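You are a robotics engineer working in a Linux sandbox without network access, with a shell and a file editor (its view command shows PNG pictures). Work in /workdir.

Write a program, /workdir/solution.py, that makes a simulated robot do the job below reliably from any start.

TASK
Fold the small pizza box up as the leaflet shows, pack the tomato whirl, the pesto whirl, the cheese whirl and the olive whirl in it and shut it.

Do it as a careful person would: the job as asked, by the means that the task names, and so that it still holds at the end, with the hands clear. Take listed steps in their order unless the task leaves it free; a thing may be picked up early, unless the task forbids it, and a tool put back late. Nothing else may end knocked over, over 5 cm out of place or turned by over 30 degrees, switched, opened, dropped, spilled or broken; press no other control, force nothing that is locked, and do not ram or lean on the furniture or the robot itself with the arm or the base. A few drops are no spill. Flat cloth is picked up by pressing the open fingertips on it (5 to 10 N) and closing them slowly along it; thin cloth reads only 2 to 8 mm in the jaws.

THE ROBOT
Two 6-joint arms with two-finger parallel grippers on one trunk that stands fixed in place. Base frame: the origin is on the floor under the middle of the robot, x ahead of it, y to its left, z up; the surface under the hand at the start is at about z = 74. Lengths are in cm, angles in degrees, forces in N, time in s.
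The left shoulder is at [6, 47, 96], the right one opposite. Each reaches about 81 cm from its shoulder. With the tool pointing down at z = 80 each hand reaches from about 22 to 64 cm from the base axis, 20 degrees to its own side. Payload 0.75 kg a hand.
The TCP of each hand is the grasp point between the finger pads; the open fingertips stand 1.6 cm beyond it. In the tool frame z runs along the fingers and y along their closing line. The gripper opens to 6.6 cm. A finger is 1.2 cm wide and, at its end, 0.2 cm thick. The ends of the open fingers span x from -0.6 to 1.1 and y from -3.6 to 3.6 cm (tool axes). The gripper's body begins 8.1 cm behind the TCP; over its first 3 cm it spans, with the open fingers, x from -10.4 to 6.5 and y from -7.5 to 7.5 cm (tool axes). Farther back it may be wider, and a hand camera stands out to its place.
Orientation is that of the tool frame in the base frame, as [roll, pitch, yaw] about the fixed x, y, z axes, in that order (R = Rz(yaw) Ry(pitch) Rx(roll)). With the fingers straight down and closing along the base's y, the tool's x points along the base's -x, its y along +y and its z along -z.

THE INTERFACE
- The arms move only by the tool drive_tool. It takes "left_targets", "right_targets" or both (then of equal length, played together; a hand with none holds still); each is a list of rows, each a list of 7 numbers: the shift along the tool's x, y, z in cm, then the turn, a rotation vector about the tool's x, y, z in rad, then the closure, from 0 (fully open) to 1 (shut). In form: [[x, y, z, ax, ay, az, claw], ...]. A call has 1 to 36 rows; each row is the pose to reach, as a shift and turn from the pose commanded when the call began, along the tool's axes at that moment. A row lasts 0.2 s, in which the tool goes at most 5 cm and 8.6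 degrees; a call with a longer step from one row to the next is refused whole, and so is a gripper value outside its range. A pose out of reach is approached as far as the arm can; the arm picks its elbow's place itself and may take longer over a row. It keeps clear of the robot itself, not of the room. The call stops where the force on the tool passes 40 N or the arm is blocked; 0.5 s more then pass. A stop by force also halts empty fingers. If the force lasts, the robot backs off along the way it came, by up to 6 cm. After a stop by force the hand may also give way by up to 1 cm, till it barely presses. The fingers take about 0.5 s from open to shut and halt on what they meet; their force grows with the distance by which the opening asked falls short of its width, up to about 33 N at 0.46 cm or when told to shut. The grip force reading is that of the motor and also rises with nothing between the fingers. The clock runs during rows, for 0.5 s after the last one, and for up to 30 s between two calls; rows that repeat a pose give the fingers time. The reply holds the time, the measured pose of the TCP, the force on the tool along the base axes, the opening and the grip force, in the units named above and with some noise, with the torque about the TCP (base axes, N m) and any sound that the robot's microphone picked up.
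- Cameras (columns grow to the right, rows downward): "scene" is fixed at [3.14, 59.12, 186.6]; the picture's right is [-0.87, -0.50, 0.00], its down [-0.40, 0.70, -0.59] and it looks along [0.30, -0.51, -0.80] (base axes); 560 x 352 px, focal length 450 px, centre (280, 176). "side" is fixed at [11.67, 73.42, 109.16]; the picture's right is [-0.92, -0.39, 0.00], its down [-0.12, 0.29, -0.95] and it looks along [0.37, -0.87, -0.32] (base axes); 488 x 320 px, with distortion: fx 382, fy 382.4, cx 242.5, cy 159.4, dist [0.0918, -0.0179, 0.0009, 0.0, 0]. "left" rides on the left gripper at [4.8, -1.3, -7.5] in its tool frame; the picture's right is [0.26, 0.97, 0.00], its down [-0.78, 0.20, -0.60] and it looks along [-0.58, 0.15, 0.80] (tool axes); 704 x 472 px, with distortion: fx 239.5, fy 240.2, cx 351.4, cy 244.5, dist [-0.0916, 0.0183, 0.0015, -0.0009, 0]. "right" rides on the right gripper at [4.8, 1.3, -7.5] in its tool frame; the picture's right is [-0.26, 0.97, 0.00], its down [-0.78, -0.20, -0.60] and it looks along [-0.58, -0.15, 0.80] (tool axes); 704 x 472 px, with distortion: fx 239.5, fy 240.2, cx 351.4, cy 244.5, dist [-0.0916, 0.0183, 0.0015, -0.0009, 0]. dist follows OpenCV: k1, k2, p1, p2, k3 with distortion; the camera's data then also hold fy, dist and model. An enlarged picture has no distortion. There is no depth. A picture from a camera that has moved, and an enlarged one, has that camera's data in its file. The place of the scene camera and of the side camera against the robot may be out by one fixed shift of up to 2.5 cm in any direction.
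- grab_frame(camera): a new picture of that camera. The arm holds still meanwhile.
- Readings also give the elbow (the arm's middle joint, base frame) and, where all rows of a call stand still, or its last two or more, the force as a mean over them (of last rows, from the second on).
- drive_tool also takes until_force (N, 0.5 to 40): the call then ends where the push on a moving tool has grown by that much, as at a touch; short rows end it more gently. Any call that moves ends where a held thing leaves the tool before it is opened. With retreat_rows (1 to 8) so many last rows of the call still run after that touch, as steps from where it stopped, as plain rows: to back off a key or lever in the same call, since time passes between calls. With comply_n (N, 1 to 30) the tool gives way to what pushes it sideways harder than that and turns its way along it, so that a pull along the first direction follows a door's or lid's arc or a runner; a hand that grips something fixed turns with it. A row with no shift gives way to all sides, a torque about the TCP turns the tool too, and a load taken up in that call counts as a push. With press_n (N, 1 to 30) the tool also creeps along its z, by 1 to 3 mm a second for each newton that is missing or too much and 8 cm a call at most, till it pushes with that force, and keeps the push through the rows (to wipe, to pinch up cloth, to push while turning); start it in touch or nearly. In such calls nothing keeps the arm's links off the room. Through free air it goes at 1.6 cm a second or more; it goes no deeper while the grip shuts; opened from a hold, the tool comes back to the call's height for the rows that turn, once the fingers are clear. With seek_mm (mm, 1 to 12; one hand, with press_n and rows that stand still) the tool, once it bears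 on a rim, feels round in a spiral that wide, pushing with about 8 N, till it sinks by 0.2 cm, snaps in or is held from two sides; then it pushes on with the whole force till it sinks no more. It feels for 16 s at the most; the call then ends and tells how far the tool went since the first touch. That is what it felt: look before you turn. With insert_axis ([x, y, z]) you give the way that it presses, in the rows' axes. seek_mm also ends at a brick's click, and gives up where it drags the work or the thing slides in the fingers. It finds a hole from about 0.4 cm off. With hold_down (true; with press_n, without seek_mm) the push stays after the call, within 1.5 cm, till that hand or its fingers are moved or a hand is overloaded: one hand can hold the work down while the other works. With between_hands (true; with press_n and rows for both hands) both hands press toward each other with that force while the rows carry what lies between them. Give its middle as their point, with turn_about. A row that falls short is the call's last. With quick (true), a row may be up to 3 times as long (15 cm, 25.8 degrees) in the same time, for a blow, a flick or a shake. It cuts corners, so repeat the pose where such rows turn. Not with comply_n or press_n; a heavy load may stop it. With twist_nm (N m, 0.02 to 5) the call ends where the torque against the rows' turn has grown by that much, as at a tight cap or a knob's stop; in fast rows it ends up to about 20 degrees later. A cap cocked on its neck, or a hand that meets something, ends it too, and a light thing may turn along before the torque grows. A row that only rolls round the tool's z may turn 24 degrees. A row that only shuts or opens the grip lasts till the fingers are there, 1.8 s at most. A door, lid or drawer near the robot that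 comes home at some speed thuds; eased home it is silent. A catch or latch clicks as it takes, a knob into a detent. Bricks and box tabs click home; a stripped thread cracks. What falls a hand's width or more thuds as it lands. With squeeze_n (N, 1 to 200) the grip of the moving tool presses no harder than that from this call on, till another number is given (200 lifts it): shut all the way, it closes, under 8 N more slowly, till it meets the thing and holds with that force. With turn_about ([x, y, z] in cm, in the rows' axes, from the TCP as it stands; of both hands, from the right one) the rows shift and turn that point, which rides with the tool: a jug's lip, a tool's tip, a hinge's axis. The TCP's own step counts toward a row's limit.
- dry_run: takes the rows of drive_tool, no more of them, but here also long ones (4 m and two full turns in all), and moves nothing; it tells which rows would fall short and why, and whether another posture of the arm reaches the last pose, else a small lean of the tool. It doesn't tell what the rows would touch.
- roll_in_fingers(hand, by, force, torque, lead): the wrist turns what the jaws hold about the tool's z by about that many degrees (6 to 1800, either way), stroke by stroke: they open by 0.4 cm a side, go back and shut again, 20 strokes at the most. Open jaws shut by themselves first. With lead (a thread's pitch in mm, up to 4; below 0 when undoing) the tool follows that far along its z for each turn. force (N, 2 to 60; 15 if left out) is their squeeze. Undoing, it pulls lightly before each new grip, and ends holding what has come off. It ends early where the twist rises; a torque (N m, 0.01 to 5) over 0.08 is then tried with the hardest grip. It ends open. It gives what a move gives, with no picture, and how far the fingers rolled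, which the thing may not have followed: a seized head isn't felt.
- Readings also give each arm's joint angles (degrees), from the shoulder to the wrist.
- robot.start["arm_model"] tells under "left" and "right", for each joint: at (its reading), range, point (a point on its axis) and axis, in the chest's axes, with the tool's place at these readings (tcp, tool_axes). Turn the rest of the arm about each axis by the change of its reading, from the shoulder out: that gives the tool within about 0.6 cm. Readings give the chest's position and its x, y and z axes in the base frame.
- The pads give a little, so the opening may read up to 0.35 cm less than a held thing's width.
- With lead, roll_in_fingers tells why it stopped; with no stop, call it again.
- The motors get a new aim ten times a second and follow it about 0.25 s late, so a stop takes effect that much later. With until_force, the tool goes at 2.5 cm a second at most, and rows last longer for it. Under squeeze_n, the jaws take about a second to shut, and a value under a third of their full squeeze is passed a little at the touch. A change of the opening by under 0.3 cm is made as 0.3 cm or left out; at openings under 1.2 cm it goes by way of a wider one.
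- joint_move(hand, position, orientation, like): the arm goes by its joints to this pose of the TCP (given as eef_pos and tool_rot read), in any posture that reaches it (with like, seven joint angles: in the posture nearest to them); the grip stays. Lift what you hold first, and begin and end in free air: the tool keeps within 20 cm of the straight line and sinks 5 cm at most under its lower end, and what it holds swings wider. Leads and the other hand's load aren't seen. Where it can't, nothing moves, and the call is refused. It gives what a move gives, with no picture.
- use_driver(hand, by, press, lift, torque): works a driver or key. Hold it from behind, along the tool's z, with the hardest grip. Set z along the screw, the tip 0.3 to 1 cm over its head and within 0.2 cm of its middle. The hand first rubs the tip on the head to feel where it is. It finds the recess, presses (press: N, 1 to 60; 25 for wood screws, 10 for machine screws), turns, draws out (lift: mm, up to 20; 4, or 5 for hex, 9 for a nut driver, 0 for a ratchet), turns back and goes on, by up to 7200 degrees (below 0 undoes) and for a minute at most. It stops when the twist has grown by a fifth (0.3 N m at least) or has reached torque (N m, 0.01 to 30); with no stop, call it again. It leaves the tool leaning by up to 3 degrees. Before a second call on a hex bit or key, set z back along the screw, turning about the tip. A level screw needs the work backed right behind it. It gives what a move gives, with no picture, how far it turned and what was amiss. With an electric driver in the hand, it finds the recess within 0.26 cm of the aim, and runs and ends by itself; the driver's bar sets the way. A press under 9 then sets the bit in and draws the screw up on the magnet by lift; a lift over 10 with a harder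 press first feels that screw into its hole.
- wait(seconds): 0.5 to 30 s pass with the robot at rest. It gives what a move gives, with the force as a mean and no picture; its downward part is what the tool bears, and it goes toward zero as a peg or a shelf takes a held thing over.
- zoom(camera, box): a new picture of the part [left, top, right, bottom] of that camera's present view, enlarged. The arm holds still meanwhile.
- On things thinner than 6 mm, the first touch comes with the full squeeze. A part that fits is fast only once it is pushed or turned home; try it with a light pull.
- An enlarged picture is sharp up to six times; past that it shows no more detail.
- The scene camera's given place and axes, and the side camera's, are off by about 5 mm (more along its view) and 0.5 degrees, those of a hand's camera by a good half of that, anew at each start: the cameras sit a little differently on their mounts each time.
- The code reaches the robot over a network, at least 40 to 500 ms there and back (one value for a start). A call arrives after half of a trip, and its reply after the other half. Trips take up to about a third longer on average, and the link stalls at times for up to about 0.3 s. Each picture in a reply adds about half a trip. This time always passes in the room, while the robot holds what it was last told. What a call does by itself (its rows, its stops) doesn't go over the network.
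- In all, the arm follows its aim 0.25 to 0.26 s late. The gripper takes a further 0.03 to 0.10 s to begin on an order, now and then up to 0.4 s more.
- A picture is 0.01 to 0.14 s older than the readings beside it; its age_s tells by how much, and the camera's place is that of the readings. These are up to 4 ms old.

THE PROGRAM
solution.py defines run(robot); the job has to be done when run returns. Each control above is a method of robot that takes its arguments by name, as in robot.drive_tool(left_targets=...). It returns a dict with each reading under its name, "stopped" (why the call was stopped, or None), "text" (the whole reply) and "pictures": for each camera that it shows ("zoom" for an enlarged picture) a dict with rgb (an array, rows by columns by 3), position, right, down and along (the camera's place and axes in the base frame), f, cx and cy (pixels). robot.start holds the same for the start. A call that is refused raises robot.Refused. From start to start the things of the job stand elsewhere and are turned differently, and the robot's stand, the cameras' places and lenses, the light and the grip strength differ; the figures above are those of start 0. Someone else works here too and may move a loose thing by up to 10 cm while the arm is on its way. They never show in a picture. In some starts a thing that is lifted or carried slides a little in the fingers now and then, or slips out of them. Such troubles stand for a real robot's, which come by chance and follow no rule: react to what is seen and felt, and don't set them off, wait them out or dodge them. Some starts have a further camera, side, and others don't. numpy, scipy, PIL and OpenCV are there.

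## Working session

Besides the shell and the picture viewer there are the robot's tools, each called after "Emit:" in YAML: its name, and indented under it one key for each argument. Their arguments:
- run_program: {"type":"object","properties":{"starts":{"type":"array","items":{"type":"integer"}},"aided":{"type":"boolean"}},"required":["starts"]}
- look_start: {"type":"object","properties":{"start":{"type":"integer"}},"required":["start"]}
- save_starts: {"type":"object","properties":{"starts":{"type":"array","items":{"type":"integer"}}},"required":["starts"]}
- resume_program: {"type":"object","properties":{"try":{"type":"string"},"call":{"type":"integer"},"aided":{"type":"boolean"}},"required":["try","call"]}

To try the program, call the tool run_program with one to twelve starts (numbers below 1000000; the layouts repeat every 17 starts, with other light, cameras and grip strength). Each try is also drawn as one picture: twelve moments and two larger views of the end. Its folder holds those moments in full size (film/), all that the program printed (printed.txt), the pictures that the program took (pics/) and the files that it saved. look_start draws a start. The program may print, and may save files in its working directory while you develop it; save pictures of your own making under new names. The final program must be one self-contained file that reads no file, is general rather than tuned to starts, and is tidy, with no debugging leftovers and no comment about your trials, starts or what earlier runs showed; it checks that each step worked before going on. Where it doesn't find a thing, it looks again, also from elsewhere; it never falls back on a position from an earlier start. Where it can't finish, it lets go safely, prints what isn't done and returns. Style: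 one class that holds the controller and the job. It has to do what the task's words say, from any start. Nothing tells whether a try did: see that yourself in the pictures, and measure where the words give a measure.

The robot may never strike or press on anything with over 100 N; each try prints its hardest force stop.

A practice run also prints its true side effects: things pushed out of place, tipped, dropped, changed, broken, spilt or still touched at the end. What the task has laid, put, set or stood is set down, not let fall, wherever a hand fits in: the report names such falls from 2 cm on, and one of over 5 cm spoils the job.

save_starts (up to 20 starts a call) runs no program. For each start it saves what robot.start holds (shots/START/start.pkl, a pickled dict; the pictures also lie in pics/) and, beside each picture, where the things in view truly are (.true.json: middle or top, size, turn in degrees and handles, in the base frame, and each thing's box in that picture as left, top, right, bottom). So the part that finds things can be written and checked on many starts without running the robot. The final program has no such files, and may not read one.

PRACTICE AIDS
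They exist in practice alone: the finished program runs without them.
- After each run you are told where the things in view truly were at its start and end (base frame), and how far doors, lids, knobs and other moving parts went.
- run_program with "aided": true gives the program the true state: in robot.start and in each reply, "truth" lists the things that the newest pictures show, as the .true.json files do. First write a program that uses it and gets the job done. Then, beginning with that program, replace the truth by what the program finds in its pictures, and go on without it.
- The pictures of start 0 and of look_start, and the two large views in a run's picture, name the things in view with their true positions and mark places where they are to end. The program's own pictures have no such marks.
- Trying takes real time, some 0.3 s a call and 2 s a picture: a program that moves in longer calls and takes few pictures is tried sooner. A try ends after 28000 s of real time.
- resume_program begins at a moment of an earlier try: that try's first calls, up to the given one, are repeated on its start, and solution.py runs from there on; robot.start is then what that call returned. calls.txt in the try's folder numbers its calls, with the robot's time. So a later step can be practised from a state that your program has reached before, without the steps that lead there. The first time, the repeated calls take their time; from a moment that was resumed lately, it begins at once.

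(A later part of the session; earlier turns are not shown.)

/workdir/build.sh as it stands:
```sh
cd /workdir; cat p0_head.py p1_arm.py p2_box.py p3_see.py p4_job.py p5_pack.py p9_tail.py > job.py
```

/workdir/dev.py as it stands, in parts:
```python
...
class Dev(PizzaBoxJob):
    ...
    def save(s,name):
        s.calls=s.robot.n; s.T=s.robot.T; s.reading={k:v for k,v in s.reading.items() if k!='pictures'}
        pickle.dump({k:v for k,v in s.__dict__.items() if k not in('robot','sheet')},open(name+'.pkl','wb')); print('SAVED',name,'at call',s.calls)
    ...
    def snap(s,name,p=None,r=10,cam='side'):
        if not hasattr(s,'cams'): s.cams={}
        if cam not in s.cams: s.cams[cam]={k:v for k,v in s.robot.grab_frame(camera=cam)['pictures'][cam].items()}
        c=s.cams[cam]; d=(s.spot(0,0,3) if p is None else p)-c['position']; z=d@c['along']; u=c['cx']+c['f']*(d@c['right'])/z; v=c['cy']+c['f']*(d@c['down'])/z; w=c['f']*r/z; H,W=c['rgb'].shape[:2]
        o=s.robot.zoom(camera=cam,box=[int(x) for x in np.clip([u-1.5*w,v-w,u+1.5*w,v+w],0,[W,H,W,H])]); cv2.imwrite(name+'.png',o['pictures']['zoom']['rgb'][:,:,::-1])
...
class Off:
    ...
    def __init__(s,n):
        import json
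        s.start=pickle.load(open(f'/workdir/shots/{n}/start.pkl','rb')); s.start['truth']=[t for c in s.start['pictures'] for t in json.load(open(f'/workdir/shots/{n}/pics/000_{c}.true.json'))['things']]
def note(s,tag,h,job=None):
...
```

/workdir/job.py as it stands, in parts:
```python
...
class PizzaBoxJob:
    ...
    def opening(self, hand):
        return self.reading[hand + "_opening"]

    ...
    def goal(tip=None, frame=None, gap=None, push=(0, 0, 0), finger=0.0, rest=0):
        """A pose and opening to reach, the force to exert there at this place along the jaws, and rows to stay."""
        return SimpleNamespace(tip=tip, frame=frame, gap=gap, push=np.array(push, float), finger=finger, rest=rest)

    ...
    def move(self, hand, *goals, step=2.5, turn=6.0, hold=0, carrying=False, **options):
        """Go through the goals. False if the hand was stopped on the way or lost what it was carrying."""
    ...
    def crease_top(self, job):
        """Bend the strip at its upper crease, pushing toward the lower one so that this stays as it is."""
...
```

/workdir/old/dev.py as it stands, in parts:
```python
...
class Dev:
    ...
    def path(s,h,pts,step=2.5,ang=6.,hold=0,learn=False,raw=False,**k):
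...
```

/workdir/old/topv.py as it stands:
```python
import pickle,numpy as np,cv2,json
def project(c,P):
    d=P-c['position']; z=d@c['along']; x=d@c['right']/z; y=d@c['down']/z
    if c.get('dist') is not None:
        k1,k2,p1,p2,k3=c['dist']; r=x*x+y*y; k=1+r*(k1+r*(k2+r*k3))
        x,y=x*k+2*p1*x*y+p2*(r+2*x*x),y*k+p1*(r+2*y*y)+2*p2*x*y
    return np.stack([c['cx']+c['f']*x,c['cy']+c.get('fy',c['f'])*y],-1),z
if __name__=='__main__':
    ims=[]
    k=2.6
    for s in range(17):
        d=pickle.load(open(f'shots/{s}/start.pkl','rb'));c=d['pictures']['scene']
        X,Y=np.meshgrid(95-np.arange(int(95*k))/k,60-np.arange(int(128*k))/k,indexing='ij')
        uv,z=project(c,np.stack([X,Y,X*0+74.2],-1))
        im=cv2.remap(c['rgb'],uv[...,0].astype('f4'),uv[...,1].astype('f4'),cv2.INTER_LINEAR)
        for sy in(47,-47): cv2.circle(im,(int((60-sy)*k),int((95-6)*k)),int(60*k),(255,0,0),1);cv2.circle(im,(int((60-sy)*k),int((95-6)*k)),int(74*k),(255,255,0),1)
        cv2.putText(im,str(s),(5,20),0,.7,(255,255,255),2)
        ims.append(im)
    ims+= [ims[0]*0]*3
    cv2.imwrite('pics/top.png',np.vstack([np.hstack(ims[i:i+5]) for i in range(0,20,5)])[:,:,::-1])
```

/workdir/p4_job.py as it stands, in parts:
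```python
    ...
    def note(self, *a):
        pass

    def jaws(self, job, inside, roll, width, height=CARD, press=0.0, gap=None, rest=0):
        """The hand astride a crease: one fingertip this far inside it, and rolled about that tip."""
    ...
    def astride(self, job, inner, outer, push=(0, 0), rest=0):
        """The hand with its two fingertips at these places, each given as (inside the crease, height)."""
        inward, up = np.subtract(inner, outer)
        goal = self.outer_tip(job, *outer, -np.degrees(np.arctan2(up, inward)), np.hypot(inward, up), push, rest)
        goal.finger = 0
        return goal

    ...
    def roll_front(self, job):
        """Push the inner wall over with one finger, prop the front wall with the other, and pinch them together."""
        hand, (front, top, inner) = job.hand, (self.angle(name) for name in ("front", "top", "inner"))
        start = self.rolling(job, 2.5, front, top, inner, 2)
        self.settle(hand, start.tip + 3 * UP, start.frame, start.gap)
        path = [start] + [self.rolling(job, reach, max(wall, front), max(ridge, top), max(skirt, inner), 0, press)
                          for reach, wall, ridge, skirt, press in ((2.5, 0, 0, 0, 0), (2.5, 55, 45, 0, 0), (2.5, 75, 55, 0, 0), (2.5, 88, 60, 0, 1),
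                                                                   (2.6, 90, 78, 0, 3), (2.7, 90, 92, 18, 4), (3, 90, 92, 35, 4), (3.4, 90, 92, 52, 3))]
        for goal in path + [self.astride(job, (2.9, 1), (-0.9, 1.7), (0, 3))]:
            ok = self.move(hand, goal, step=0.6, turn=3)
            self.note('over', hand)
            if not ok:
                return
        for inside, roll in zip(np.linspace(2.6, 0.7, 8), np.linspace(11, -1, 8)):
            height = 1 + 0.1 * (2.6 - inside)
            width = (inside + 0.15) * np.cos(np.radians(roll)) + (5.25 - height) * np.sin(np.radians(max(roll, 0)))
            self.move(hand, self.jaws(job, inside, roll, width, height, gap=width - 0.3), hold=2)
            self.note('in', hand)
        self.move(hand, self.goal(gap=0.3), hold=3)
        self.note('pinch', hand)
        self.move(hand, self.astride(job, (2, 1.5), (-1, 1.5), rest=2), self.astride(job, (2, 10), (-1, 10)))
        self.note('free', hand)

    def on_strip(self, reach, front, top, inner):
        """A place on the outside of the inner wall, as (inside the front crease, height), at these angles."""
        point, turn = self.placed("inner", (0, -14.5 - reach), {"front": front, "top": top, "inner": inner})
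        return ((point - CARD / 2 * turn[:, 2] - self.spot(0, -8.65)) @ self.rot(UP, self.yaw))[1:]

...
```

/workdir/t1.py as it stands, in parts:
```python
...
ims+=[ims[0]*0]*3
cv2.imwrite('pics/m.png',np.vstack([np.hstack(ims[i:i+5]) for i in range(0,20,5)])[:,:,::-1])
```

```bash
cd /workdir && ./lg
```

```text
/workdir/runs/066_start7/
 288 look r ok 56/135 s4 box 39.1,16.9,186 err(0.2,0.2,-0) 
   291 over r at [-0.15  3.78  5.99] err [0. 0. 0.] w 6.6/6.6 gf 0 F [-3 -5  3] | 38.9,16.7,186  rbe=78 rs=78 rfe=77 lbe=80 fr=40 ls=77 to=28 lfe=78 in=12
   292 ears r at [0.03 3.75 4.53] err [ 0.03  0.01 -0.09] w 6.59/6.6 gf 0 F [-10 -14   8] | 38.9,16.7,186  rbe=79 rs=78 rfe=77 lbe=80 fr=40 ls=76 to=28 lfe=78 in=12
   293 ears r at [0.1  3.81 4.4 ] err [ 0.1   0.08 -0.13] w 6.39/6.6 gf 0 F [ 9  7 17] | 38.9,16.7,186  rbe=76 rs=80 rfe=77 lbe=79 fr=40 ls=78 to=28 lfe=78 in=12
   294 ears r at [0.07 3.96 4.02] err [ 0.07  0.22 -0.2 ] w 5.37/5.6 gf 0 F [ 2 -1 22] | 38.9,16.8,186  rbe=73 rs=87 rfe=82 lbe=78 fr=38 ls=84 to=28 lfe=78 in=12
   295 ears r at [0.16 4.01 3.78] err [ 0.16  0.27 -0.15] w 4.51/4.7 gf 0 F [ -7 -11  27] | 38.9,16.8,186  rbe=71 rs=92 rfe=88 lbe=76 fr=36 ls=89 to=28 lfe=85 in=12
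   296 ears r at [0.29 3.91 3.67] err [ 0.29  0.17 -0.05] w 4.03/4.0 gf 1 F [-6 -9 26] | 38.9,16.8,186  rbe=72 rs=92 rfe=88 lbe=77 fr=36 ls=89 to=28 lfe=84 in=12
SAVED held at call 296
   298 over l at [ -0.07 -16.42   4.28] err [-0.07 -0.17 -0.09] w 4.7/4.7 gf 0 F [-8 -1  8] | 38.9,16.8,186  rbe=73 rs=92 rfe=88 lbe=77 fr=36 ls=89 to=28 lfe=84 in=12
   299 over l at [ -0.02 -14.36   4.22] err [-0.02 -0.1  -0.16] w 4.7/4.7 gf 0 F [ 7  2 -3] | 39.0,16.8,186  rbe=73 rs=92 rfe=88 lbe=77 fr=41 ls=89 to=29 lfe=85 in=13
   300 over l at [  0.   -11.58   5.19] err [ 0.   -0.02  0.02] w 5.0/4.9 gf 0 F [  9   2 -11] | 39.0,16.8,186  rbe=73 rs=92 rfe=89 lbe=77 fr=62 ls=89 to=33 lfe=87 in=13
   301 over l at [-0.08 -8.75  5.41] err [-0.08 -0.1   0.08] w 4.39/4.3 gf 0 F [-5  3 -7] | 39.0,16.8,186  rbe=73 rs=92 rfe=89 lbe=77 fr=82 ls=89 to=39 lfe=89 in=15
   302 over l at [-0.1  -7.61  5.12] err [-0.1  -0.2   0.07] w 4.39/4.3 gf 0 F [-3  4 -6] | 39.0,16.8,186  rbe=73 rs=92 rfe=90 lbe=77 fr=90 ls=89 to=50 lfe=90 in=18
   303 over l at [-0.21 -7.19  4.67] err [-0.21 -0.11  0.18] w 4.09/4.0 gf 0 F [-2  4 -2] | 39.0,16.8,186  rbe=73 rs=92 rfe=90 lbe=78 fr=90 ls=89 to=67 lfe=90 in=24
   304 over l at [-0.26 -7.16  4.19] err [-0.26 -0.08  0.17] w 3.54/3.6 gf 1 F [-8  7  9] | 39.0,16.8,186  rbe=74 rs=92 rfe=90 lbe=78 fr=90 ls=89 to=72 lfe=90 in=41
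   305 over l at [-0.07 -7.21  3.6 ] err [-0.07 -0.08  0.07] w 3.53/3.4 gf 0 F [-8  7  6] | 39.0,16.8,186  rbe=74 rs=92 rfe=90 lbe=78 fr=90 ls=89 to=75 lfe=90 in=53
   306 over l at [-0.07 -7.24  2.65] err [-0.07  0.07  0.1 ] w 3.09/3.1 gf 1 F [ 5 -5  8] | 39.0,16.8,186  rbe=74 rs=92 rfe=90 lbe=78 fr=90 ls=89 to=79 lfe=90 in=64
   307 over l at [ 0.05 -7.53  1.46] err [0.05 0.12 0.11] w 3.85/3.9 gf 1 F [-9  8  5] | 39.0,16.8,186  rbe=74 rs=92 rfe=90 lbe=78 fr=90 ls=89 to=82 lfe=90 in=73
   308 in l at [-0.01 -7.49  1.65] err [-0.01  0.28  0.32] w 3.3/3.2 gf 1 F [-8  4 -3] | 39.0,16.8,186  rbe=74 rs=92 rfe=90 lbe=78 fr=90 ls=89 to=82 lfe=90 in=74
   309 in l at [-0.09 -7.54  1.55] err [-0.09  0.33  0.27] w 2.74/2.8 gf 1 F [ 11 -12  -6] | 39.0,16.8,186  rbe=74 rs=92 rfe=90 lbe=78 fr=90 ls=89 to=82 lfe=90 in=78
   310 in l at [-0.12 -7.69  1.51] err [-0.12  0.26  0.28] w 2.5/2.4 gf 1 F [ 11 -11  -6] | 39.0,16.8,186  rbe=74 rs=92 rfe=90 lbe=78 fr=90 ls=89 to=82 lfe=90 in=80
   311 in l at [-0.05 -7.75  1.5 ] err [-0.05  0.29  0.3 ] w 2.16/2.1 gf 4 F [ 12 -12   0] | 39.0,16.8,186 1 rbe=75 rs=92 rfe=90 lbe=78 fr=90 ls=89 to=82 lfe=90 in=83
   312 in l at [-0.07 -7.88  1.52] err [-0.07  0.24  0.34] w 1.73/1.7 gf 5 F [ 2 -5  0] | 39.0,16.8,186 1 rbe=75 rs=92 rfe=90 lbe=78 fr=89 ls=89 to=76 lfe=90 in=94
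   !! 313 ['stopped in row 3 (left hand): the held thing left the tool; the commanded pose is now the measured one']
   314 in l at [-0.1  -8.11  1.42] err [-0.1   0.08  0.25] w 1.31/1.3 gf 4 F [ 5 -4 -4] | 39.0,16.8,186  rbe=74 rs=92 rfe=90 lbe=78 fr=90 ls=89 to=70 lfe=90 in=105
   !! 315 ['stopped in row 3 (left hand): the held thing left the tool; the commanded pose is now the measured one']
   316 in l at [-0.17 -8.25  1.34] err [-0.17  0.02  0.17] w 0.89/0.9 gf 7 F [10 -8 -4] | 39.0,16.8,185  rbe=74 rs=91 rfe=90 lbe=78 fr=90 ls=88 to=70 lfe=90 in=110
   317 in l at [-0.06 -8.27  1.27] err [-0.06  0.11  0.09] w 0.86/0.5 gf 13 F [11 -8 -4] | 39.0,16.8,186  rbe=74 rs=91 rfe=90 lbe=78 fr=90 ls=88 to=70 lfe=90 in=110
   318 pinch l at [-0.13 -8.3   1.34] err [-0.13  0.08  0.15] w 0.84/0.3 gf 22 F [ 9 -7 -4] | 39.0,16.8,186  rbe=74 rs=91 rfe=90 lbe=78 fr=90 ls=88 to=70 lfe=90 in=110
   319 free l at [-0.03 -8.09 10.01] err [-0.03  0.06  0.01] w 2.89/3.0 gf 0 F [-2  1 -9] | 38.9,18.2,186  rbe=55 rs=90 rfe=87 lbe=68 fr=51 ls=85 to=47 lfe=83 in=63
SAVED front at call 319
```

```bash
cd /workdir && python3 - <<'EOF'
s=open('p4_job.py').read()
a=s.index("        for inside, roll in zip(np.linspace(2.6, 0.7, 8)"); b=s.index('    def on_strip')
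s=s[:a]+'''        for inside, roll in zip(np.linspace(2.6, 0.8, 7), np.linspace(11, 0, 7)):
            height = 1 + 0.3 * (2.6 - inside)
            width = (inside + 0.15) * np.cos(np.radians(roll)) + (5.25 - height) * np.sin(np.radians(max(roll, 0)))
            self.move(hand, self.jaws(job, inside, roll, width, height, gap=width - 0.3), hold=2)
            self.note('in', hand)
        self.move(hand, self.goal(gap=0), hold=3, squeeze_n=8)
        self.note('pinch', hand)
        self.save('pinch')
        for height, press in ((1.5, 5), (1.3, 10), (1, 14), (0.7, 16), (0.5, 16)):
            self.move(hand, self.jaws(job, 0.8, 0, 0.9, height, press, 0), hold=2)
            self.note('slide', hand)
        self.arms[hand].gap = self.opening(hand)
        self.move(hand, self.astride(job, (2, 1), (-1, 1), rest=2), self.astride(job, (2, 10), (-1, 10)), squeeze_n=200)
        self.note('free', hand)

'''+s[b:]
open('p4_job.py','w').write(s)
EOF
sh build.sh
cat > solution.py <<'EOF'
import sys
sys.path.insert(0,'/workdir')
from dev import *
@guard
def run(robot):
    d=Dev(robot,'066_start7/held.pkl')
    job=SimpleNamespace(hand='left',panel='front',at=(0,-8.65),outer=1)
    d.roll_front(job)
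    d.save('front')
EOF
```

```text
(no output)
```

Emit:
resume_program:
  try: "066_start7"
  call: 296
  aided: true

```text
start 7: the program ran to its end; ended at 655 s after 26 calls; force stops 0; side effects: wj box right back ear is still touched; picture: runs/067_start7/film.png
truly, at the start (base frame, cm): small pizza box middle [41.1, 7.8, 74.1], turned -177.0 degrees; tomato whirl middle [35.7, -35.6, 75.5], turned -81.0 degrees; small pizza box inside top [41.1, 7.7, 74.3], turned -177.0 degrees; pesto whirl middle [37.1, -44.1, 75.5], turned -11.0 degrees; cheese whirl middle [44.2, -34.2, 75.5], turned 59.0 degrees; olive whirl middle [45.6, -42.7, 75.5], turned 129.0 degrees; small pizza box right back ear middle [31.0, -3.9, 74.1], turned to 0.0 degrees (shut 90.0, open 0.0); small pizza box right side middle [30.4, 7.3, 74.1], turned to -0.0 degrees (shut 90.0, open 0.0); small pizza box back wall middle [41.7, -3.4, 74.1], turned to -0.0 degrees (shut 90.0, open 0.0); small pizza box right lid wing middle [32.6, -14.9, 74.1], turned to 0.0 degrees (shut 90.0, open 0.0); small pizza box lid middle [42.2, -14.1, 74.1], turned to 0.0 degrees (shut 90.0, open 0.0); small pizza box right front ear middle [29.8, 18.5, 74.1], turned to -0.0 degrees (shut 90.0, open 0.0); small pizza box left back ear middle [52.4, -2.8, 74.1], turned to 0.0 degrees (shut 90.0, open 0.0); small pizza box front wall middle [40.5, 19.0, 74.1], turned to -0.0 degrees (shut 90.0, open 0.0); small pizza box left side middle [51.8, 8.4, 74.1], turned to -0.0 degrees (shut 90.0, open 0.0); small baking tray middle [40.7, -39.2, 74.5], turned -81.0 degrees
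truly, at the end (base frame, cm): small pizza box middle [38.9, 17.1, 74.1], turned -174.0 degrees; tomato whirl middle [35.7, -35.6, 75.5], turned -81.0 degrees; small pizza box inside top [38.9, 16.9, 74.3], turned -174.0 degrees; pesto whirl middle [37.1, -44.1, 75.5], turned -11.0 degrees; cheese whirl middle [44.2, -34.2, 75.5], turned 59.0 degrees; olive whirl middle [45.6, -42.7, 75.5], turned 129.0 degrees; small pizza box wall top middle [38.1, 25.4, 79.3], turned to 76.1 degrees (shut 90.0, open 0.0); small pizza box right back ear middle [34.5, 7.3, 76.6], turned to 70.2 degrees (shut 90.0, open 0.0); small pizza box left back ear middle [45.3, 8.6, 76.8], turned to 74.0 degrees (shut 90.0, open 0.0); small pizza box back wall middle [40.0, 5.9, 74.1], turned to 0.0 degrees (shut 90.0, open 0.0); small pizza box inner wall middle [38.1, 25.0, 76.9], turned to 102.9 degrees (shut 90.0, open 0.0); small pizza box front wall middle [38.1, 25.7, 76.7], turned to 89.6 degrees (shut 90.0, open 0.0); small pizza box right side middle [30.9, 16.3, 76.7], turned to 91.1 degrees (shut 90.0, open 0.0); small pizza box left front ear middle [43.3, 25.9, 76.8], turned to 89.6 degrees (shut 90.0, open 0.0); small pizza box left side middle [47.1, 17.9, 76.7], turned to 88.6 degrees (shut 90.0, open 0.0); small pizza box right front ear middle [32.9, 24.9, 76.6], turned to 89.6 degrees (shut 90.0, open 0.0)
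truly, parts that move: small pizza box right back ear turns from 90 (shut) to 0 (open) degrees: 0 at the start, 0 to 78.6 on the way, 70.2 at the end; small pizza box right side turns from 90 (shut) to 0 (open) degrees: -0 at the start, -0 to 92 on the way, 91.1 at the end; small pizza box back wall turns from 90 (shut) to 0 (open) degrees: -0 at the start, -0 to 1.9 on the way, 0 at the end; small pizza box right lid wing turns from 90 (shut) to 0 (open) degrees: 0 at the start, 0 to 0.3 on the way, 0.3 at the end; small pizza box lid turns from 90 (shut) to 0 (open) degrees: 0 at the start, 0 to 0 on the way, 0 at the end; small pizza box right front ear turns from 90 (shut) to 0 (open) degrees: -0 at the start, -0 to 89.8 on the way, 89.6 at the end; small pizza box left back ear turns from 90 (shut) to 0 (open) degrees: 0 at the start, 0 to 80 on the way, 74 at the end; small pizza box front wall turns from 90 (shut) to 0 (open) degrees: -0 at the start, -0 to 90.4 on the way, 89.6 at the end
```

```bash
cd /workdir && ./lg | tail -22 | sed 's/rbe=.. //; s/lbe=.. //'
```

```text
   303 over l at [-0.21 -7.19  4.67] err [-0.21 -0.11  0.17] w 4.1/4.0 gf 0 F [-1  3 -2] | 39.0,16.8,186  rs=92 rfe=90 fr=90 ls=89 to=67 lfe=90 in=24
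   304 over l at [-0.14 -7.15  4.16] err [-0.14 -0.07  0.14] w 3.8/3.6 gf 0 F [-9  8  9] | 39.0,16.8,186  rs=92 rfe=90 fr=90 ls=89 to=72 lfe=90 in=39
   305 over l at [-0.05 -7.08  3.6 ] err [-0.05  0.06  0.06] w 3.52/3.4 gf 0 F [-8  6  6] | 39.0,16.8,186  rs=92 rfe=90 fr=90 ls=89 to=75 lfe=90 in=53
   306 over l at [ 0.01 -7.16  2.65] err [0.01 0.16 0.1 ] w 3.09/3.1 gf 0 F [ 4 -5  8] | 39.0,16.8,186  rs=92 rfe=90 fr=90 ls=89 to=78 lfe=90 in=66
   307 over l at [ 0.08 -7.6   1.43] err [0.08 0.05 0.08] w 3.84/3.9 gf 0 F [-9  7  6] | 39.0,16.8,186  rs=92 rfe=90 fr=90 ls=89 to=81 lfe=90 in=74
   308 in l at [ 0.09 -7.56  1.5 ] err [0.09 0.21 0.16] w 3.29/3.2 gf 0 F [-5  4 -4] | 39.0,16.8,186  rs=92 rfe=90 fr=90 ls=89 to=81 lfe=90 in=76
   309 in l at [ 0.06 -7.65  1.46] err [0.06 0.22 0.12] w 2.62/2.8 gf 1 F [ 10 -12  -6] | 39.0,16.8,186 1 rs=92 rfe=90 fr=90 ls=89 to=81 lfe=90 in=81
   310 in l at [ 0.07 -7.74  1.5 ] err [0.07 0.23 0.16] w 2.37/2.4 gf 2 F [ 11 -12  -6] | 39.0,16.8,186 1 rs=92 ba=2 rfe=90 fr=90 ls=89 to=81 lfe=90 in=84
   311 in l at [ 0.07 -7.75  1.6 ] err [0.07 0.31 0.22] w 2.04/1.9 gf 6 F [ 6 -8 -1] | 39.0,16.8,186 2 rs=92 ba=2 rfe=90 fr=89 ls=89 to=80 lfe=90 in=86
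   312 in l at [ 0.05 -8.05  1.55] err [0.05 0.09 0.13] w 1.56/1.5 gf 5 F [ 12 -10   0] | 39.0,16.8,186 2 rs=92 ba=2 rfe=90 fr=89 ls=89 to=73 lfe=90 in=99
   !! 313 ['stopped in row 2 (left hand): the held thing left the tool; the commanded pose is now the measured one']
   314 in l at [-0.08 -8.29  1.59] err [-0.08 -0.06  0.12] w 1.0/1.1 gf 7 F [ 6 -4 -4] | 39.0,16.9,185 1 rs=92 rfe=90 fr=90 ls=89 to=69 lfe=90 in=109
   315 in l at [-0.05 -8.36  1.47] err [-0.05 -0.04 -0.07] w 0.86/0.7 gf 14 F [11 -9 -1] | 39.0,17.0,186  rs=92 rfe=90 fr=90 ls=88 to=72 lfe=90 in=108
   316 pinch l at [-0.03 -8.46  1.44] err [-0.03 -0.14 -0.1 ] w 0.86/0.0 gf 14 F [10 -8  0] | 39.0,17.0,186  rs=92 rfe=90 fr=90 ls=88 to=72 lfe=90 in=108
SAVED pinch at call 316
   317 slide l at [ 0.03 -8.45  1.37] err [ 0.03 -0.15 -0.13] w 0.86/0.0 gf 14 F [ 0  0 10] | 39.0,17.0,186  rs=92 rfe=90 fr=90 ls=88 to=72 lfe=90 in=108
   318 slide l at [ 0.04 -8.45  1.34] err [ 0.04 -0.15  0.04] w 0.86/0.0 gf 13 F [-2  0 16] | 39.0,17.0,186  rs=91 rfe=90 fr=90 ls=88 to=73 lfe=90 in=107
   319 slide l at [ 0.26 -8.63  0.45] err [ 0.26 -0.33 -0.55] w 0.89/0.0 gf 8 F [ 3 -3 14] | 38.9,17.2,186  rs=91 rfe=90 fr=90 ls=89 to=77 lfe=90 in=104
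   320 slide l at [ 0.26 -8.63  0.28] err [ 0.26 -0.33 -0.42] w 0.9/0.0 gf 8 F [ 6 -5 24] | 38.9,17.2,186  rs=91 rfe=90 fr=90 ls=89 to=77 lfe=90 in=103
   321 slide l at [ 0.23 -8.61  0.28] err [ 0.23 -0.31 -0.22] w 0.9/0.0 gf 8 F [ 2 -1 28] | 38.9,17.2,186  rs=91 rfe=90 fr=90 ls=89 to=77 lfe=90 in=103
   322 free l at [ 0.   -8.16 10.13] err [ 0.   -0.01  0.13] w 2.96/3.0 gf 0 F [-3  0 -8] | 38.9,17.1,186  rs=91 rfe=90 fr=90 ls=89 to=76 lfe=90 in=103
SAVED front at call 322
```

```bash
cd /workdir
ls shots | tr '\n' ' '; cat > t4.py <<'EOF'
from dev import *
import json
ims=[]
for n in range(17):
    st=pickle.load(open(f'shots/{n}/start.pkl','rb')); p=st['pictures']['scene']
    xs=np.arange(85,5,-0.4); ys=np.arange(55,-55,-0.4)
    P=np.stack(np.broadcast_arrays(xs[:,None],ys[None],74.0),-1)-p['position']
    z=P@p['along']; u=p['cx']+p['f']*(P@p['right'])/z; v=p['cy']+p['f']*(P@p['down'])/z
    im=cv2.remap(p['rgb'],u.astype(np.float32),v.astype(np.float32),cv2.INTER_LINEAR)
    for x in (20,30,40,50,60): im[int((85-x)/.4),::6]=(255,255,0)
    for y in (-40,-20,0,20,40): im[::6,int((55-y)/.4)]=(255,255,0)
    cv2.putText(im,str(n),(4,16),0,.6,(255,0,0),2); ims.append(im)
ims+=[ims[0]*0]*3
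cv2.imwrite('pics/m.png',np.vstack([np.hstack(ims[i:i+5]) for i in range(0,20,5)])[:,:,::-1])
EOF
python3 t4.py
```

```text
0 1 10 11 12 13 14 15 16 2 3 4 5 6 7 8 9 
```

View /workdir/pics/m.png

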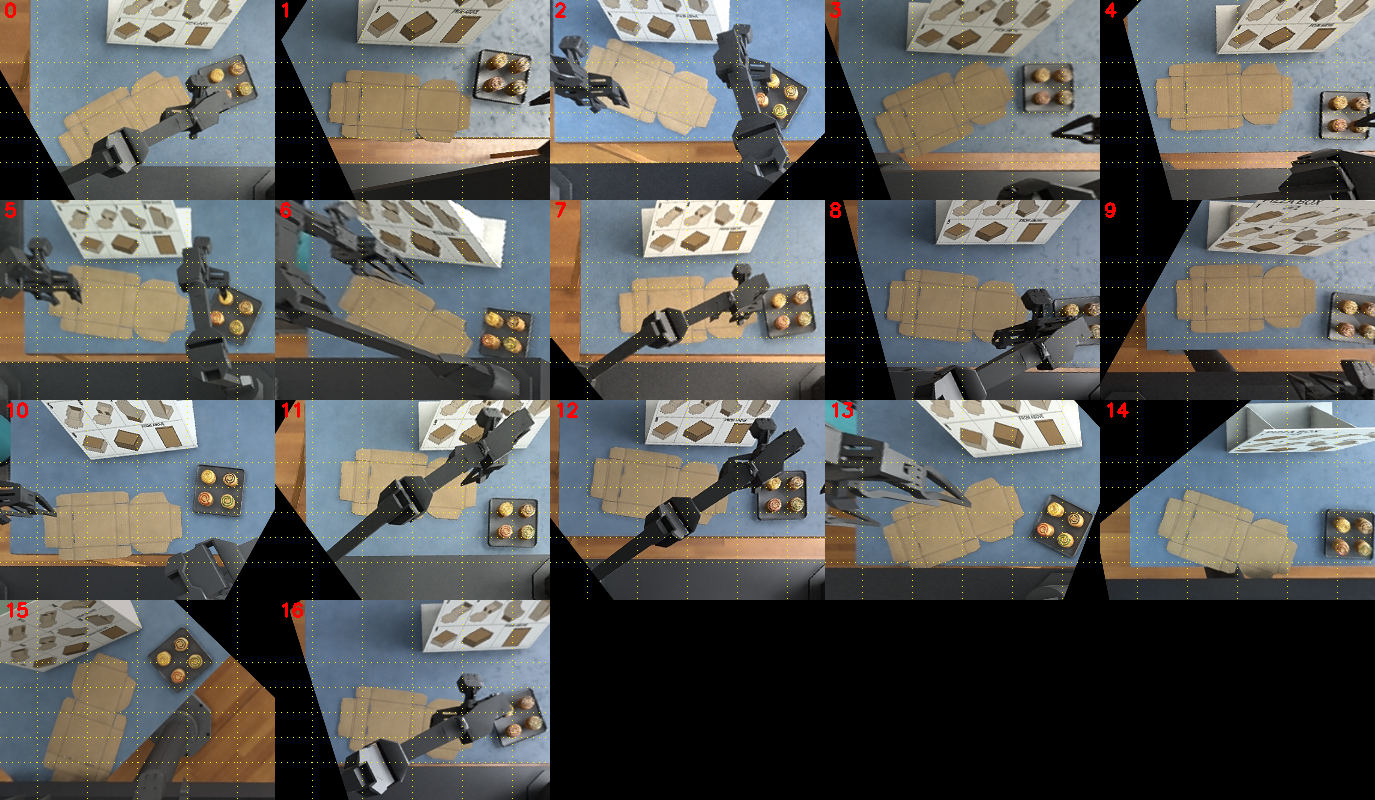

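```bash
cd /workdir && cut -c1-150 runs/042_start7/log.txt | sed 's/rs=72 rfe=77//; s/ls=72//; s/lfe=78//; s/err \[[^]]*\]//' ; cat runs/042_start7/solution.py | tail -12; echo; ./lg2 9 | grep -v 'down\|shut' | sed 's/err \[[^]]*\]//; s/[lr]be=9. //g; s/ at \[[^]]*\]//' | cut -c1-110 | head -75
```

```text
 211 look l ok 33/67 s1 box 38.9,15.5,186 err(0.3,-0.2,0) 
   213 curl l at [ -0.3  -15.89   0.49]  w 6.6/6.6 gf 0 F [-15  18   4] | 38.7,15.6,186    
   214 curl l at [ -0.28 -15.77   1.53]  w 6.6/6.6 gf 0 F [-2 15 -8] | 38.7,15.5,186   fr=2  to=4  in=4
   215 curl l at [ -0.23 -15.41   2.64]  w 6.6/6.6 gf 0 F [-4 16 -7] | 38.7,15.5,186    to=12  in=12
   216 curl l at [  0.05 -13.9    3.77]  w 6.59/6.6 gf 0 F [-3  1 -8] | 38.7,15.5,186     in=2
   217 curl l at [  0.28 -13.23   4.26]  w 6.59/6.6 gf 0 F [-3  2 -9] | 38.7,15.5,186     in=3
 220 look l ok 35/66 s1 box 39.0,15.3,186 err(0.3,-0.2,0) to=3/1~6 in=4/3~6
(np.float64(-10.82422748161629), np.float64(0.4962277076814843))
SAVED curl at call 220
   222 up l at [  0.01 -17.2    0.58]  w 6.59/6.6 gf 0 F [ 4 -2  5] | 38.7,15.5,186     in=3
   223 up l at [  0.05 -16.09   0.51]  w 6.6/6.6 gf 0 F [-14  14   9] | 38.7,15.5,186     in=3
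   224 up l at [  0.03 -15.68   2.17]  w 6.6/6.6 gf 0 F [-6 13 -6] | 38.7,15.5,186    to=10  in=12
   225 up l at [ -0.11 -13.99   4.61]  w 6.6/6.6 gf 0 F [-5  7 -7] | 38.7,15.5,186   fr=4  to=24  in=26
   226 up l at [ -0.14 -12.15   6.21]  w 6.6/6.6 gf 1 F [-3  4 -7] | 38.7,15.5,186   fr=12  to=35  in=28
   227 up l at [ -0.14 -10.15   7.4 ]  w 6.6/6.6 gf 0 F [-2  6 -8] | 38.7,15.5,186   fr=22  to=45  in=28
   228 up l at [-0.09 -8.18  8.04]  w 6.6/6.6 gf 0 F [-11  10   2] | 38.7,15.5,186   fr=33  to=52  in=28
   229 up l at [-0.03 -6.12  8.26]  w 6.6/6.6 gf 0 F [-10  10   2] | 38.7,15.5,186   fr=47  to=56  in=27
   230 up l at [-0.08 -4.57  8.16]  w 6.6/6.6 gf 0 F [-11  10   2] | 38.7,15.5,186   fr=57  to=60  in=27
 234 look l ok 14/68 s11 box 39.0,15.1,186 err(0.3,-0.4,0) fr=84/26 to=16/30~10 in=15/13~11
SAVED raised at call 234
@guard
def run(robot):
    d=Dev(robot,'040_start7/pin2.pkl')
    job=SimpleNamespace(hand='left',panel='front',at=(0,-8.65),outer=1)
    d.hover('left', lambda: d.outer_tip(job, -11.7, 8, -6))
    d.curl_front(job)
    d.hover('left', lambda: d.outer_tip(job, -11.7, 8, -6))
    print(d.strip_edge())
    d.save('curl')
    d.raise_front(job)
    d.look('left')
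    d.save('raised'); d.snap('b',r=14)

/workdir/runs/059_start7/
 358 look l ok 53/159 s2 box 38.0,22.1,183 err(0.4,-1.2,1) 
 361 hold l  w 0.88/0.6 gf 14 F [-1 1 2] | 37.6,22.4,182 in=91
 362 moved l  w 0.88/0.6 gf 13 F [-10 10 3] | 37.6,14.3,179 in=91
SAVED shifted at call 364
outer 1
 366 look r ok 61/146 s2 box 38.0,14.4,179 err(0.4,0.1,-0) 
 370 roll r  w 5.92/5.5 gf 6 F [-13 -12 22] | 37.7,14.3,179 rw=26 to=89 in=91
 371 roll r  w 5.63/5.3 gf 6 F [-13 -9 22] | 37.7,14.3,179 rw=44 to=89 in=91
 372 roll r  w 5.16/5.0 gf 7 F [-16 -10 23] | 37.7,14.3,179 rw=61 to=89 in=91
 375 look r ok 58/149 s1 box 38.3,14.3,179 err(0.3,0.1,0) rw=27/28
 380 roll r  w 5.69/5.4 gf 6 F [-4 -7 18] | 37.9,14.2,179 rw=54 to=89 in=91
 381 roll r  w 4.7/4.6 gf 2 F [-7 -8 18] | 37.9,14.2,179 rw=80 to=89 in=91
 382 roll r  w 3.5/3.6 gf 0 F [-9 -7 19] | 37.9,14.2,179 rw=108 to=89 in=91
 385 look r ok 55/146 s1 box 38.2,14.3,179 err(0.3,0.2,0) rw=55/56
 389 bend r  w 5.43/5.4 gf 0 F [-10 -12 20] | 37.9,14.1,179 rw=60 to=89 in=91
 390 bend r  w 4.91/4.8 gf 0 F [-12 -13 23] | 37.9,14.1,179 rw=82 to=89 in=91
 391 bend r  w 3.46/3.6 gf 0 F [-13 -12 25] | 37.9,14.1,179 rw=107 to=89 in=91
 392 bend r  w 2.73/2.6 gf 0 F [-13 -12 26] | 37.9,14.1,179 rw=121 to=89 in=91
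 395 look r ok 58/143 s0 box 38.4,14.4,179 err(0.4,0.3,0) rw=63/64
 399 bend r  w 5.54/5.6 gf 0 F [-11 -13 21] | 38.0,14.1,179 rw=76 to=89 in=91
 400 bend r  w 4.11/4.2 gf 0 F [-13 -10 24] | 38.0,14.2,179 rw=106 to=89 in=91
 401 bend r  w 2.88/2.9 gf 0 F [-13 -12 26] | 38.0,14.2,179 rw=131 to=89 in=91
 402 bend r  w 1.32/1.4 gf 0 F [-6 -4 28] | 38.0,14.1,179 rw=164 to=89 in=91
 405 look r ok 54/137 s1 box 38.4,14.3,179 err(0.3,0.2,0) rw=88/86
outer -1
 407 look r ok 35/102 s3 box 38.6,14.3,179 err(0.5,0.2,-0) lbe=104/94
 412 roll r  w 6.04/5.9 gf 0 F [13 11 11] | 38.0,14.2,179 rw=86 to=89 in=91
 413 roll r  w 5.54/5.6 gf 0 F [12 10 8] | 38.0,14.2,179 rw=86 to=89 in=91
 416 look r ok 28/98 s0 box 38.4,14.3,178 err(0.5,0.1,-1) lbe=104/94 lw=7/0~7
 421 roll r  w 6.28/5.8 gf 7 F [7 6 10] | 37.7,14.2,178 rw=86 to=89 in=91 lw=28
 422 roll r  w 5.74/5.5 gf 5 F [11 8 8] | 37.6,14.2,178 rw=86 to=89 in=91 lw=45
 423 roll r  w 5.18/5.1 gf 6 F [7 2 16] | 37.5,14.2,177 rw=86 to=88 in=91 lw=61
 426 look r ok 29/107 s1 box 38.0,14.4,177 err(0.6,0.1,0) lbe=103/94 lw=29/28
 432 roll r  w 5.4/5.3 gf 4 F [9 8 8] | 37.4,14.3,177 rw=86 to=88 in=91 lw=54
 433 roll r  w 4.57/4.5 gf 1 F [7 6 10] | 37.4,14.3,177 rw=86 to=88 in=91 lw=79
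 434 roll r  w 3.32/3.5 gf 0 F [4 3 21] | 37.4,14.3,177 rw=86 to=88 in=91 lw=108
 437 look r ok 31/107 s1 box 37.8,14.3,177 err(0.5,-0.0,-0) lbe=103/93 lw=54/55
 440 bend r  w 5.43/5.3 gf 1 F [9 11 9] | 37.4,14.3,177 rw=86 to=88 in=91 lw=65
 441 bend r  w 4.72/4.8 gf 0 F [9 10 10] | 37.4,14.3,177 rw=86 to=88 in=91 lw=90
 442 bend r  w 3.48/3.6 gf 0 F [5 8 21] | 37.4,14.3,177 rw=86 to=88 in=91 lw=112
 443 bend r  w 2.53/2.6 gf 0 F [5 8 29] | 37.4,14.3,177 rw=86 to=88 in=91 lw=136
 446 look r ok 28/102 s0 box 38.0,14.3,177 err(0.7,0.0,-0) to=84/88 lbe=103/93 lw=69/70
 449 bend r  w 5.56/5.7 gf 0 F [6 9 12] | 37.4,14.4,177 rw=86 to=88 in=91 lw=88
 450 bend r  w 4.3/4.4 gf 0 F [0 4 20] | 37.4,14.4,177 rw=86 to=88 in=91 lw=116
 451 bend r  w 3.08/3.1 gf 0 F [-2 -2 31] | 37.4,14.4,177 rw=86 to=88 in=91 lw=142
 452 bend r  w 1.48/1.6 gf 0 F [-3 -3 32] | 37.4,14.4,177 rw=86 to=88 in=91 lw=167
 455 look r ok 32/99 s0 box 38.0,14.3,177 err(0.6,-0.1,-0) to=84/88 lbe=102/93 lw=85/88
SAVED wings at call 455
outer -1
 457 look r ok 24/43 s3 box 38.2,14.6,177 err(0.8,0.2,-0) to=84/88
 463 roll r  w 6.06/5.6 gf 9 F [-9 -15 23] | 37.4,14.6,177 rw=86 to=88 in=91 lw=88 fl=28
 464 roll r  w 5.75/5.4 gf 5 F [-9 -18 23] | 37.4,14.6,177 rw=86 to=88 in=91 lw=88 fl=46
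 465 roll r  w 5.21/5.1 gf 7 F [-9 -19 22] | 37.4,14.6,177 rw=86 to=88 in=91 lw=88 fl=64
 468 look r ok 22/55 s2 box 37.8,15.2,178 err(0.5,0.2,1) to=84/88 fl=30/29
 473 roll r  w 5.47/5.3 gf 6 F [-7 -9 20] | 37.4,15.2,177 rw=86 to=88 in=91 lw=88 fl=56
 474 roll r  w 4.48/4.4 gf 2 F [-6 -10 19] | 37.4,15.2,177 rw=86 to=88 in=91 lw=88 fl=82
 475 roll r  w 3.09/3.3 gf 0 F [-5 -11 18] | 37.4,15.1,178 rw=86 to=88 in=91 lw=88 fl=112
 478 look r ok 20/55 s1 box 37.3,15.7,179 err(-0.1,0.6,2) to=84/88 fl=52/57
 481 bend r  w 5.41/5.3 gf 0 F [-8 -11 20] | 37.4,15.1,178 rw=86 to=88 in=91 lw=88 fl=66
 482 bend r  w 4.58/4.7 gf 0 F [-7 -11 20] | 37.4,15.1,178 rw=86 to=88 in=91 lw=88 fl=92
 483 bend r  w 3.4/3.5 gf 0 F [-9 -14 23] | 37.4,15.1,178 rw=86 to=88 in=91 lw=88 fl=115
 484 bend r  w 2.44/2.5 gf 0 F [-2 -8 24] | 37.4,15.1,178 rw=86 to=88 in=91 lw=88 fl=139
 487 look r ok 17/53 s1 box 37.2,15.8,179 err(-0.1,0.7,2) to=84/88 fl=66/72
SAVED flap at call 487
 490 look l ok 63/152 s13 box 37.7,15.0,178 err(0.4,-0.1,1) to=83/88 fl=67/72 lbe=100/93
 492 hold l  w 0.89/0.6 gf 14 F [3 -3 9] | 37.3,15.0,177 rw=86 to=89 fl=72
 493 moved l  w 0.88/0.6 gf 13 F [-10 11 3] | 36.5,8.9,179 rw=86 to=89 fl=72
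 496 look l ok 52/116 s1 box 36.8,9.1,180 err(0.3,0.2,1) to=83/88 fl=67/72 lbe=100/93
 500 pin l  w 6.59/6.6 gf 1 F [0 -5 17] | 36.6,8.9,179 rw=86 to=88 fl=72
SAVED pin at call 500
 502 look r ok 40/159 s15 box 37.1,9.0,179 err(0.5,0.1,0) to=83/88 lbe=99/93
 505 wing r  w 0.24/0.0 gf 12 F [2 2 4] | 36.5,8.9,179 rw=89 in=91 fl=72
 506 back r  w 0.24/0.0 gf 11 F [-1 0 -10] | 36.5,8.9,179 ba=9 rw=91 li=3 in=91 fl=72
 507 back r  w 0.25/0.0 gf 10 F [1 1 -11] | 36.5,8.9,179 ba=18 rw=90 li=6 in=91 fl=72
```

```bash
cd /workdir && cat runs/063_start7/solution.py | tail -14; ./lg2 6 | sed 's/err \[[^]]*\]//; s/[lr]be=9. //g' | cut -c1-130;  ./lg2 5 | sed 's/err \[[^]]*\]//; s/[lr]be=9. //g' | cut -c1-150 | head -24
```

```text
import sys
sys.path.insert(0,'/workdir')
from dev import *
@guard
def run(robot):
    d=Dev(robot,'060_start7/stood.pkl')
    d.shift((35,5),180)
    d.settle('left',np.array([36,32,92.]),d.pointing(0),OPEN)
    d.save('placed')
    d.pack()
    d.save('packed')
/workdir/runs/062_start7/
 529 look l ok 43/115 s2 box 37.0,9.0,179 err(0.4,0.0,1) to=83/88 lbe=99/93
rear -1
 534 back r at [-0.01 24.13 10.59]  w 6.6/6.6 gf 0 F [-2 0 -9] | 36.6,8.7,178 ba=46 rw=86 to=88 in=91 lw=88 fl=70
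 535 back r at [-0.07 20.21 13.66]  w 6.59/6.6 gf 0 F [0 -2 -9] | 36.6,8.7,178 ba=59 rw=86 li=2 to=88 in=91 lw=88 fl=70
 536 back r at [-0.02 16.24 15.6 ]  w 6.59/6.6 gf 0 F [-9 -8 2] | 36.5,8.6,178 1 ba=70 rw=86 li=4 to=88 in=91 lw=88 fl=70
 537 back r at [-0.12 12.06 16.42]  w 6.59/6.6 gf 0 F [-8 -10 2] | 36.6,8.6,178 1 ba=82 rw=86 li=6 to=88 in=91 lw=88 fl=70
 538 back r at [-0.07 7.57 16.48]  w 6.6/6.6 gf 0 F [-8 -11 3] | 36.6,8.3,178 7 ba=90 rw=86 li=8 to=88 in=91 lw=88 fl=70
 539 lid r at [-0.1 8.23 13.53]  w 6.59/6.6 gf 0 F [1 0 5] | 36.6,8.1,178 9 ba=90 rw=86 li=8 to=88 in=91 lw=88 fl=70
 540 lid r at [-0.31 7.84 11.64]  w 6.59/6.6 gf 0 F [-8 -12 4] | 36.6,8.1,178 11 ba=91 rw=86 li=17 to=88 in=91 lw=88
 541 lid r at [-0.38 7.35 10.38]  w 6.59/6.6 gf 0 F [-8 -12 4] | 36.7,8.2,178 8 ba=91 rw=86 li=29 to=88 in=91 lw=88
 542 lid r at [-0.35 7.06 9.05]  w 6.58/6.6 gf 0 F [-8 -13 4] | 36.6,8.4,178 4 ba=91 rw=86 li=40 to=88 in=91 lw=88
 543 lid r at [-0.52 6.44 8.11]  w 5.83/5.9 gf 0 F [-10 -15 4] | 36.8,8.8,179 1 ba=91 rw=86 li=47 to=88 in=92 lw=88 fl=70
 544 lid r at [-0.8 6.1 7.65]  w 4.82/4.7 gf 2 F [-10 -20 6] | 37.0,9.2,179 rbe=101 ba=91 rw=87 li=51 lbe=102 to=88 in=92 lw=88 fl
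 545 lid r at [-0.42 6.11 6.54]  w 6.27/6.2 gf 2 F [-10 -14 6] | 36.8,8.9,179 rbe=100 ba=91 rw=87 li=65 lbe=101 to=87 in=92 lw=88 
 547 look l ok 17/90 s5 box 37.0,8.6,178 err(0.2,-0.4,-1) to=83/87 li=67/66 rbe=90/99
SAVED ajar at call 548
-6.33327431448214 11.663767817317165
 551 flap l at [-0.19 -8.85 9.15]  w 6.57/6.6 gf 0 F [-10 8 4] | 36.8,9.0,179 ba=91 rw=87 li=66 to=87 in=92 lw=87 fl=85
 552 flap l at [-0.2 -8.04 8.54]  w 6.58/6.6 gf 0 F [-10 7 5] | 36.8,9.0,179 ba=91 rw=87 li=66 to=87 in=92 lw=87 fl=105
 553 flap l at [-0.28 -7.79 8.11]  w 6.58/6.6 gf 0 F [-9 8 6] | 36.8,9.0,179 ba=91 rw=87 li=66 to=87 in=92 lw=87 fl=111
 555 lid r at [-0.36 5.88 6.17]  w 6.21/6.1 gf 0 F [-9 -14 5] | 36.8,9.0,178 ba=86 rw=87 li=75 to=87 in=92 lw=87 fl=108
 556 lid r at [-0.35 5.9 6.08]  w 6.17/6.1 gf 0 F [-8 -13 6] | 36.9,8.9,177 ba=86 rw=88 li=78 to=87 in=92 lw=88 fl=108
 557 lid r at [-0.46 5.85 5.87]  w 5.91/6.0 gf 1 F [-9 -16 7] | 37.0,8.7,177 rbe=89 ba=87 rw=88 li=82 lbe=89 to=87 in=92 lw=88 fl=
 559 away l at [-0.17 -11.27 10.22]  w 6.58/6.6 gf 0 F [10 -4 -7] | 37.0,8.7,177 rbe=89 ba=87 rw=88 li=82 lbe=89 to=87 in=92 lw=88
 560 lid r at [-0.34 5.79 5.64]  w 5.88/5.9 gf 0 F [-9 -15 4] | 36.9,8.7,177 rbe=89 ba=87 rw=88 li=86 lbe=89 to=87 in=92 lw=88 fl=
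 561 lid r at [-0.35 5.74 5.44]  w 5.88/5.8 gf 0 F [-9 -15 4] | 36.9,8.7,177 rbe=89 ba=88 rw=88 li=90 lbe=89 to=87 in=92 lw=88 fl=
 562 lid r at [-0.36 5.62 5.46]  w 5.87/5.7 gf 0 F [-10 -17 5] | 36.9,8.7,177 ba=89 rw=88 li=91 to=87 in=92 lw=88 fl=89
SAVED down at call 563
 564 free r at [-0.32 5.6 15.36]  w 5.86/5.7 gf 0 F [0 1 -7] | 36.9,8.7,177 ba=89 rw=88 li=91 to=87 in=92 lw=88 fl=89
 565 free r at [-0.32 5.6 15.36]  w 5.86/5.7 gf 0 F [0 1 -7] | 36.9,8.7,177 ba=89 rw=88 li=91 to=87 in=92 lw=88 fl=89
/workdir/runs/063_start7/
 529 look l ok 53/144 s2 box 37.0,8.9,178 err(0.4,-0.1,0) to=82/88 lbe=99/93
 532 hold l at [-0.04 -8.22 2.48]  w 0.88/0.6 gf 14 F [-1 1 6] | 36.6,8.7,178 to=88 in=93 lw=88 fl=70
 533 moved l at [0.06 -8.17 2.71]  w 0.88/0.6 gf 13 F [-9 12 2] | 34.4,4.9,180 rw=86 to=88 in=93 lw=88 fl=70
SAVED placed at call 536
 538 whirls tom 1.07 [0.6 0.1] | che 1.03 [0.6 0. ] | pes 0.99 [0.6 0.3] | oli 0.89 [0.4 0.2]
lean 0 turn 35.824395722917416
 540 whirls tom 1.07 [0.5 0.1] | pes 0.94 [0.4 0.2] | che 0.90 [0.6 -0.1]
 543 grip r at [-0.96 40.5 0.84]  w 4.87/0.0 gf 4 F [-3 -2 4] | 34.4,4.9,180 ba=32 rw=86 to=87 in=92 lw=88 fl=70
 545 way r at [-14.14 7.94 8.38]  w 4.87/0.0 gf 4 F [-14 -14 2] | 34.4,4.9,180 ba=32 to=87 in=92 lw=88
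 547 look r ok 55/126 s6 box 35.0,4.8,180 err(0.6,-0.1,-0) to=83/87 rw=90/86 lbe=99/93
 550 put r at [2.22 2.5 0.95]  w 4.87/0.0 gf 2 F [2 4 4] | 34.4,4.9,180 ba=32 to=87 in=92
 552 look r ok 68/153 s1 box 34.9,4.8,179 err(0.5,-0.1,-1) to=83/87 rw=90/86 lbe=99/93
 553 whirls tom 0.89 [0.4 -0.1]
 556 whirls che 1.05 [0. -0.1] | pes 1.00 [0.1 0.2] | oli 0.90 [-0.1 0.1]
lean 5 turn 50.6444321450568
 558 whirls pes 1.02 [-0. -0.] | che 0.80 [0. -0.4] | oli 0.74 [-0.2 -0.4]
 561 grip r at [-2.42 49.08 0.81]  w 5.0/0.0 gf 4 F [-5 0 3] | 34.4,4.9,180 rw=86 to=87 in=92 lw=88 fl=70
 563 way r at [-13.89 7.98 8.28]  w 5.0/0.0 gf 3 F [-16 -18 0] | 34.4,4.9,180 ba=32 to=87 in=92 lw=88
 565 look r ok 28/88 s1 box 35.0,4.8,179 err(0.6,-0.1,-1) lbe=99/93
 569 put r at [-4. 2.41 0.87]  w 4.99/0.0 gf 3 F [0 3 6] | 34.6,4.9,180 ba=31 to=87 in=92 lw=88
 571 look r ok 48/136 s2 box 35.3,4.8,179 err(0.2,0.1,-0) lbe=99/93 lw=83/88
 572 whirls tom 0.89 [0.1 -0.1] | pes 0.81 [0.1 -0. ]
Traceback (most recent call last):
```

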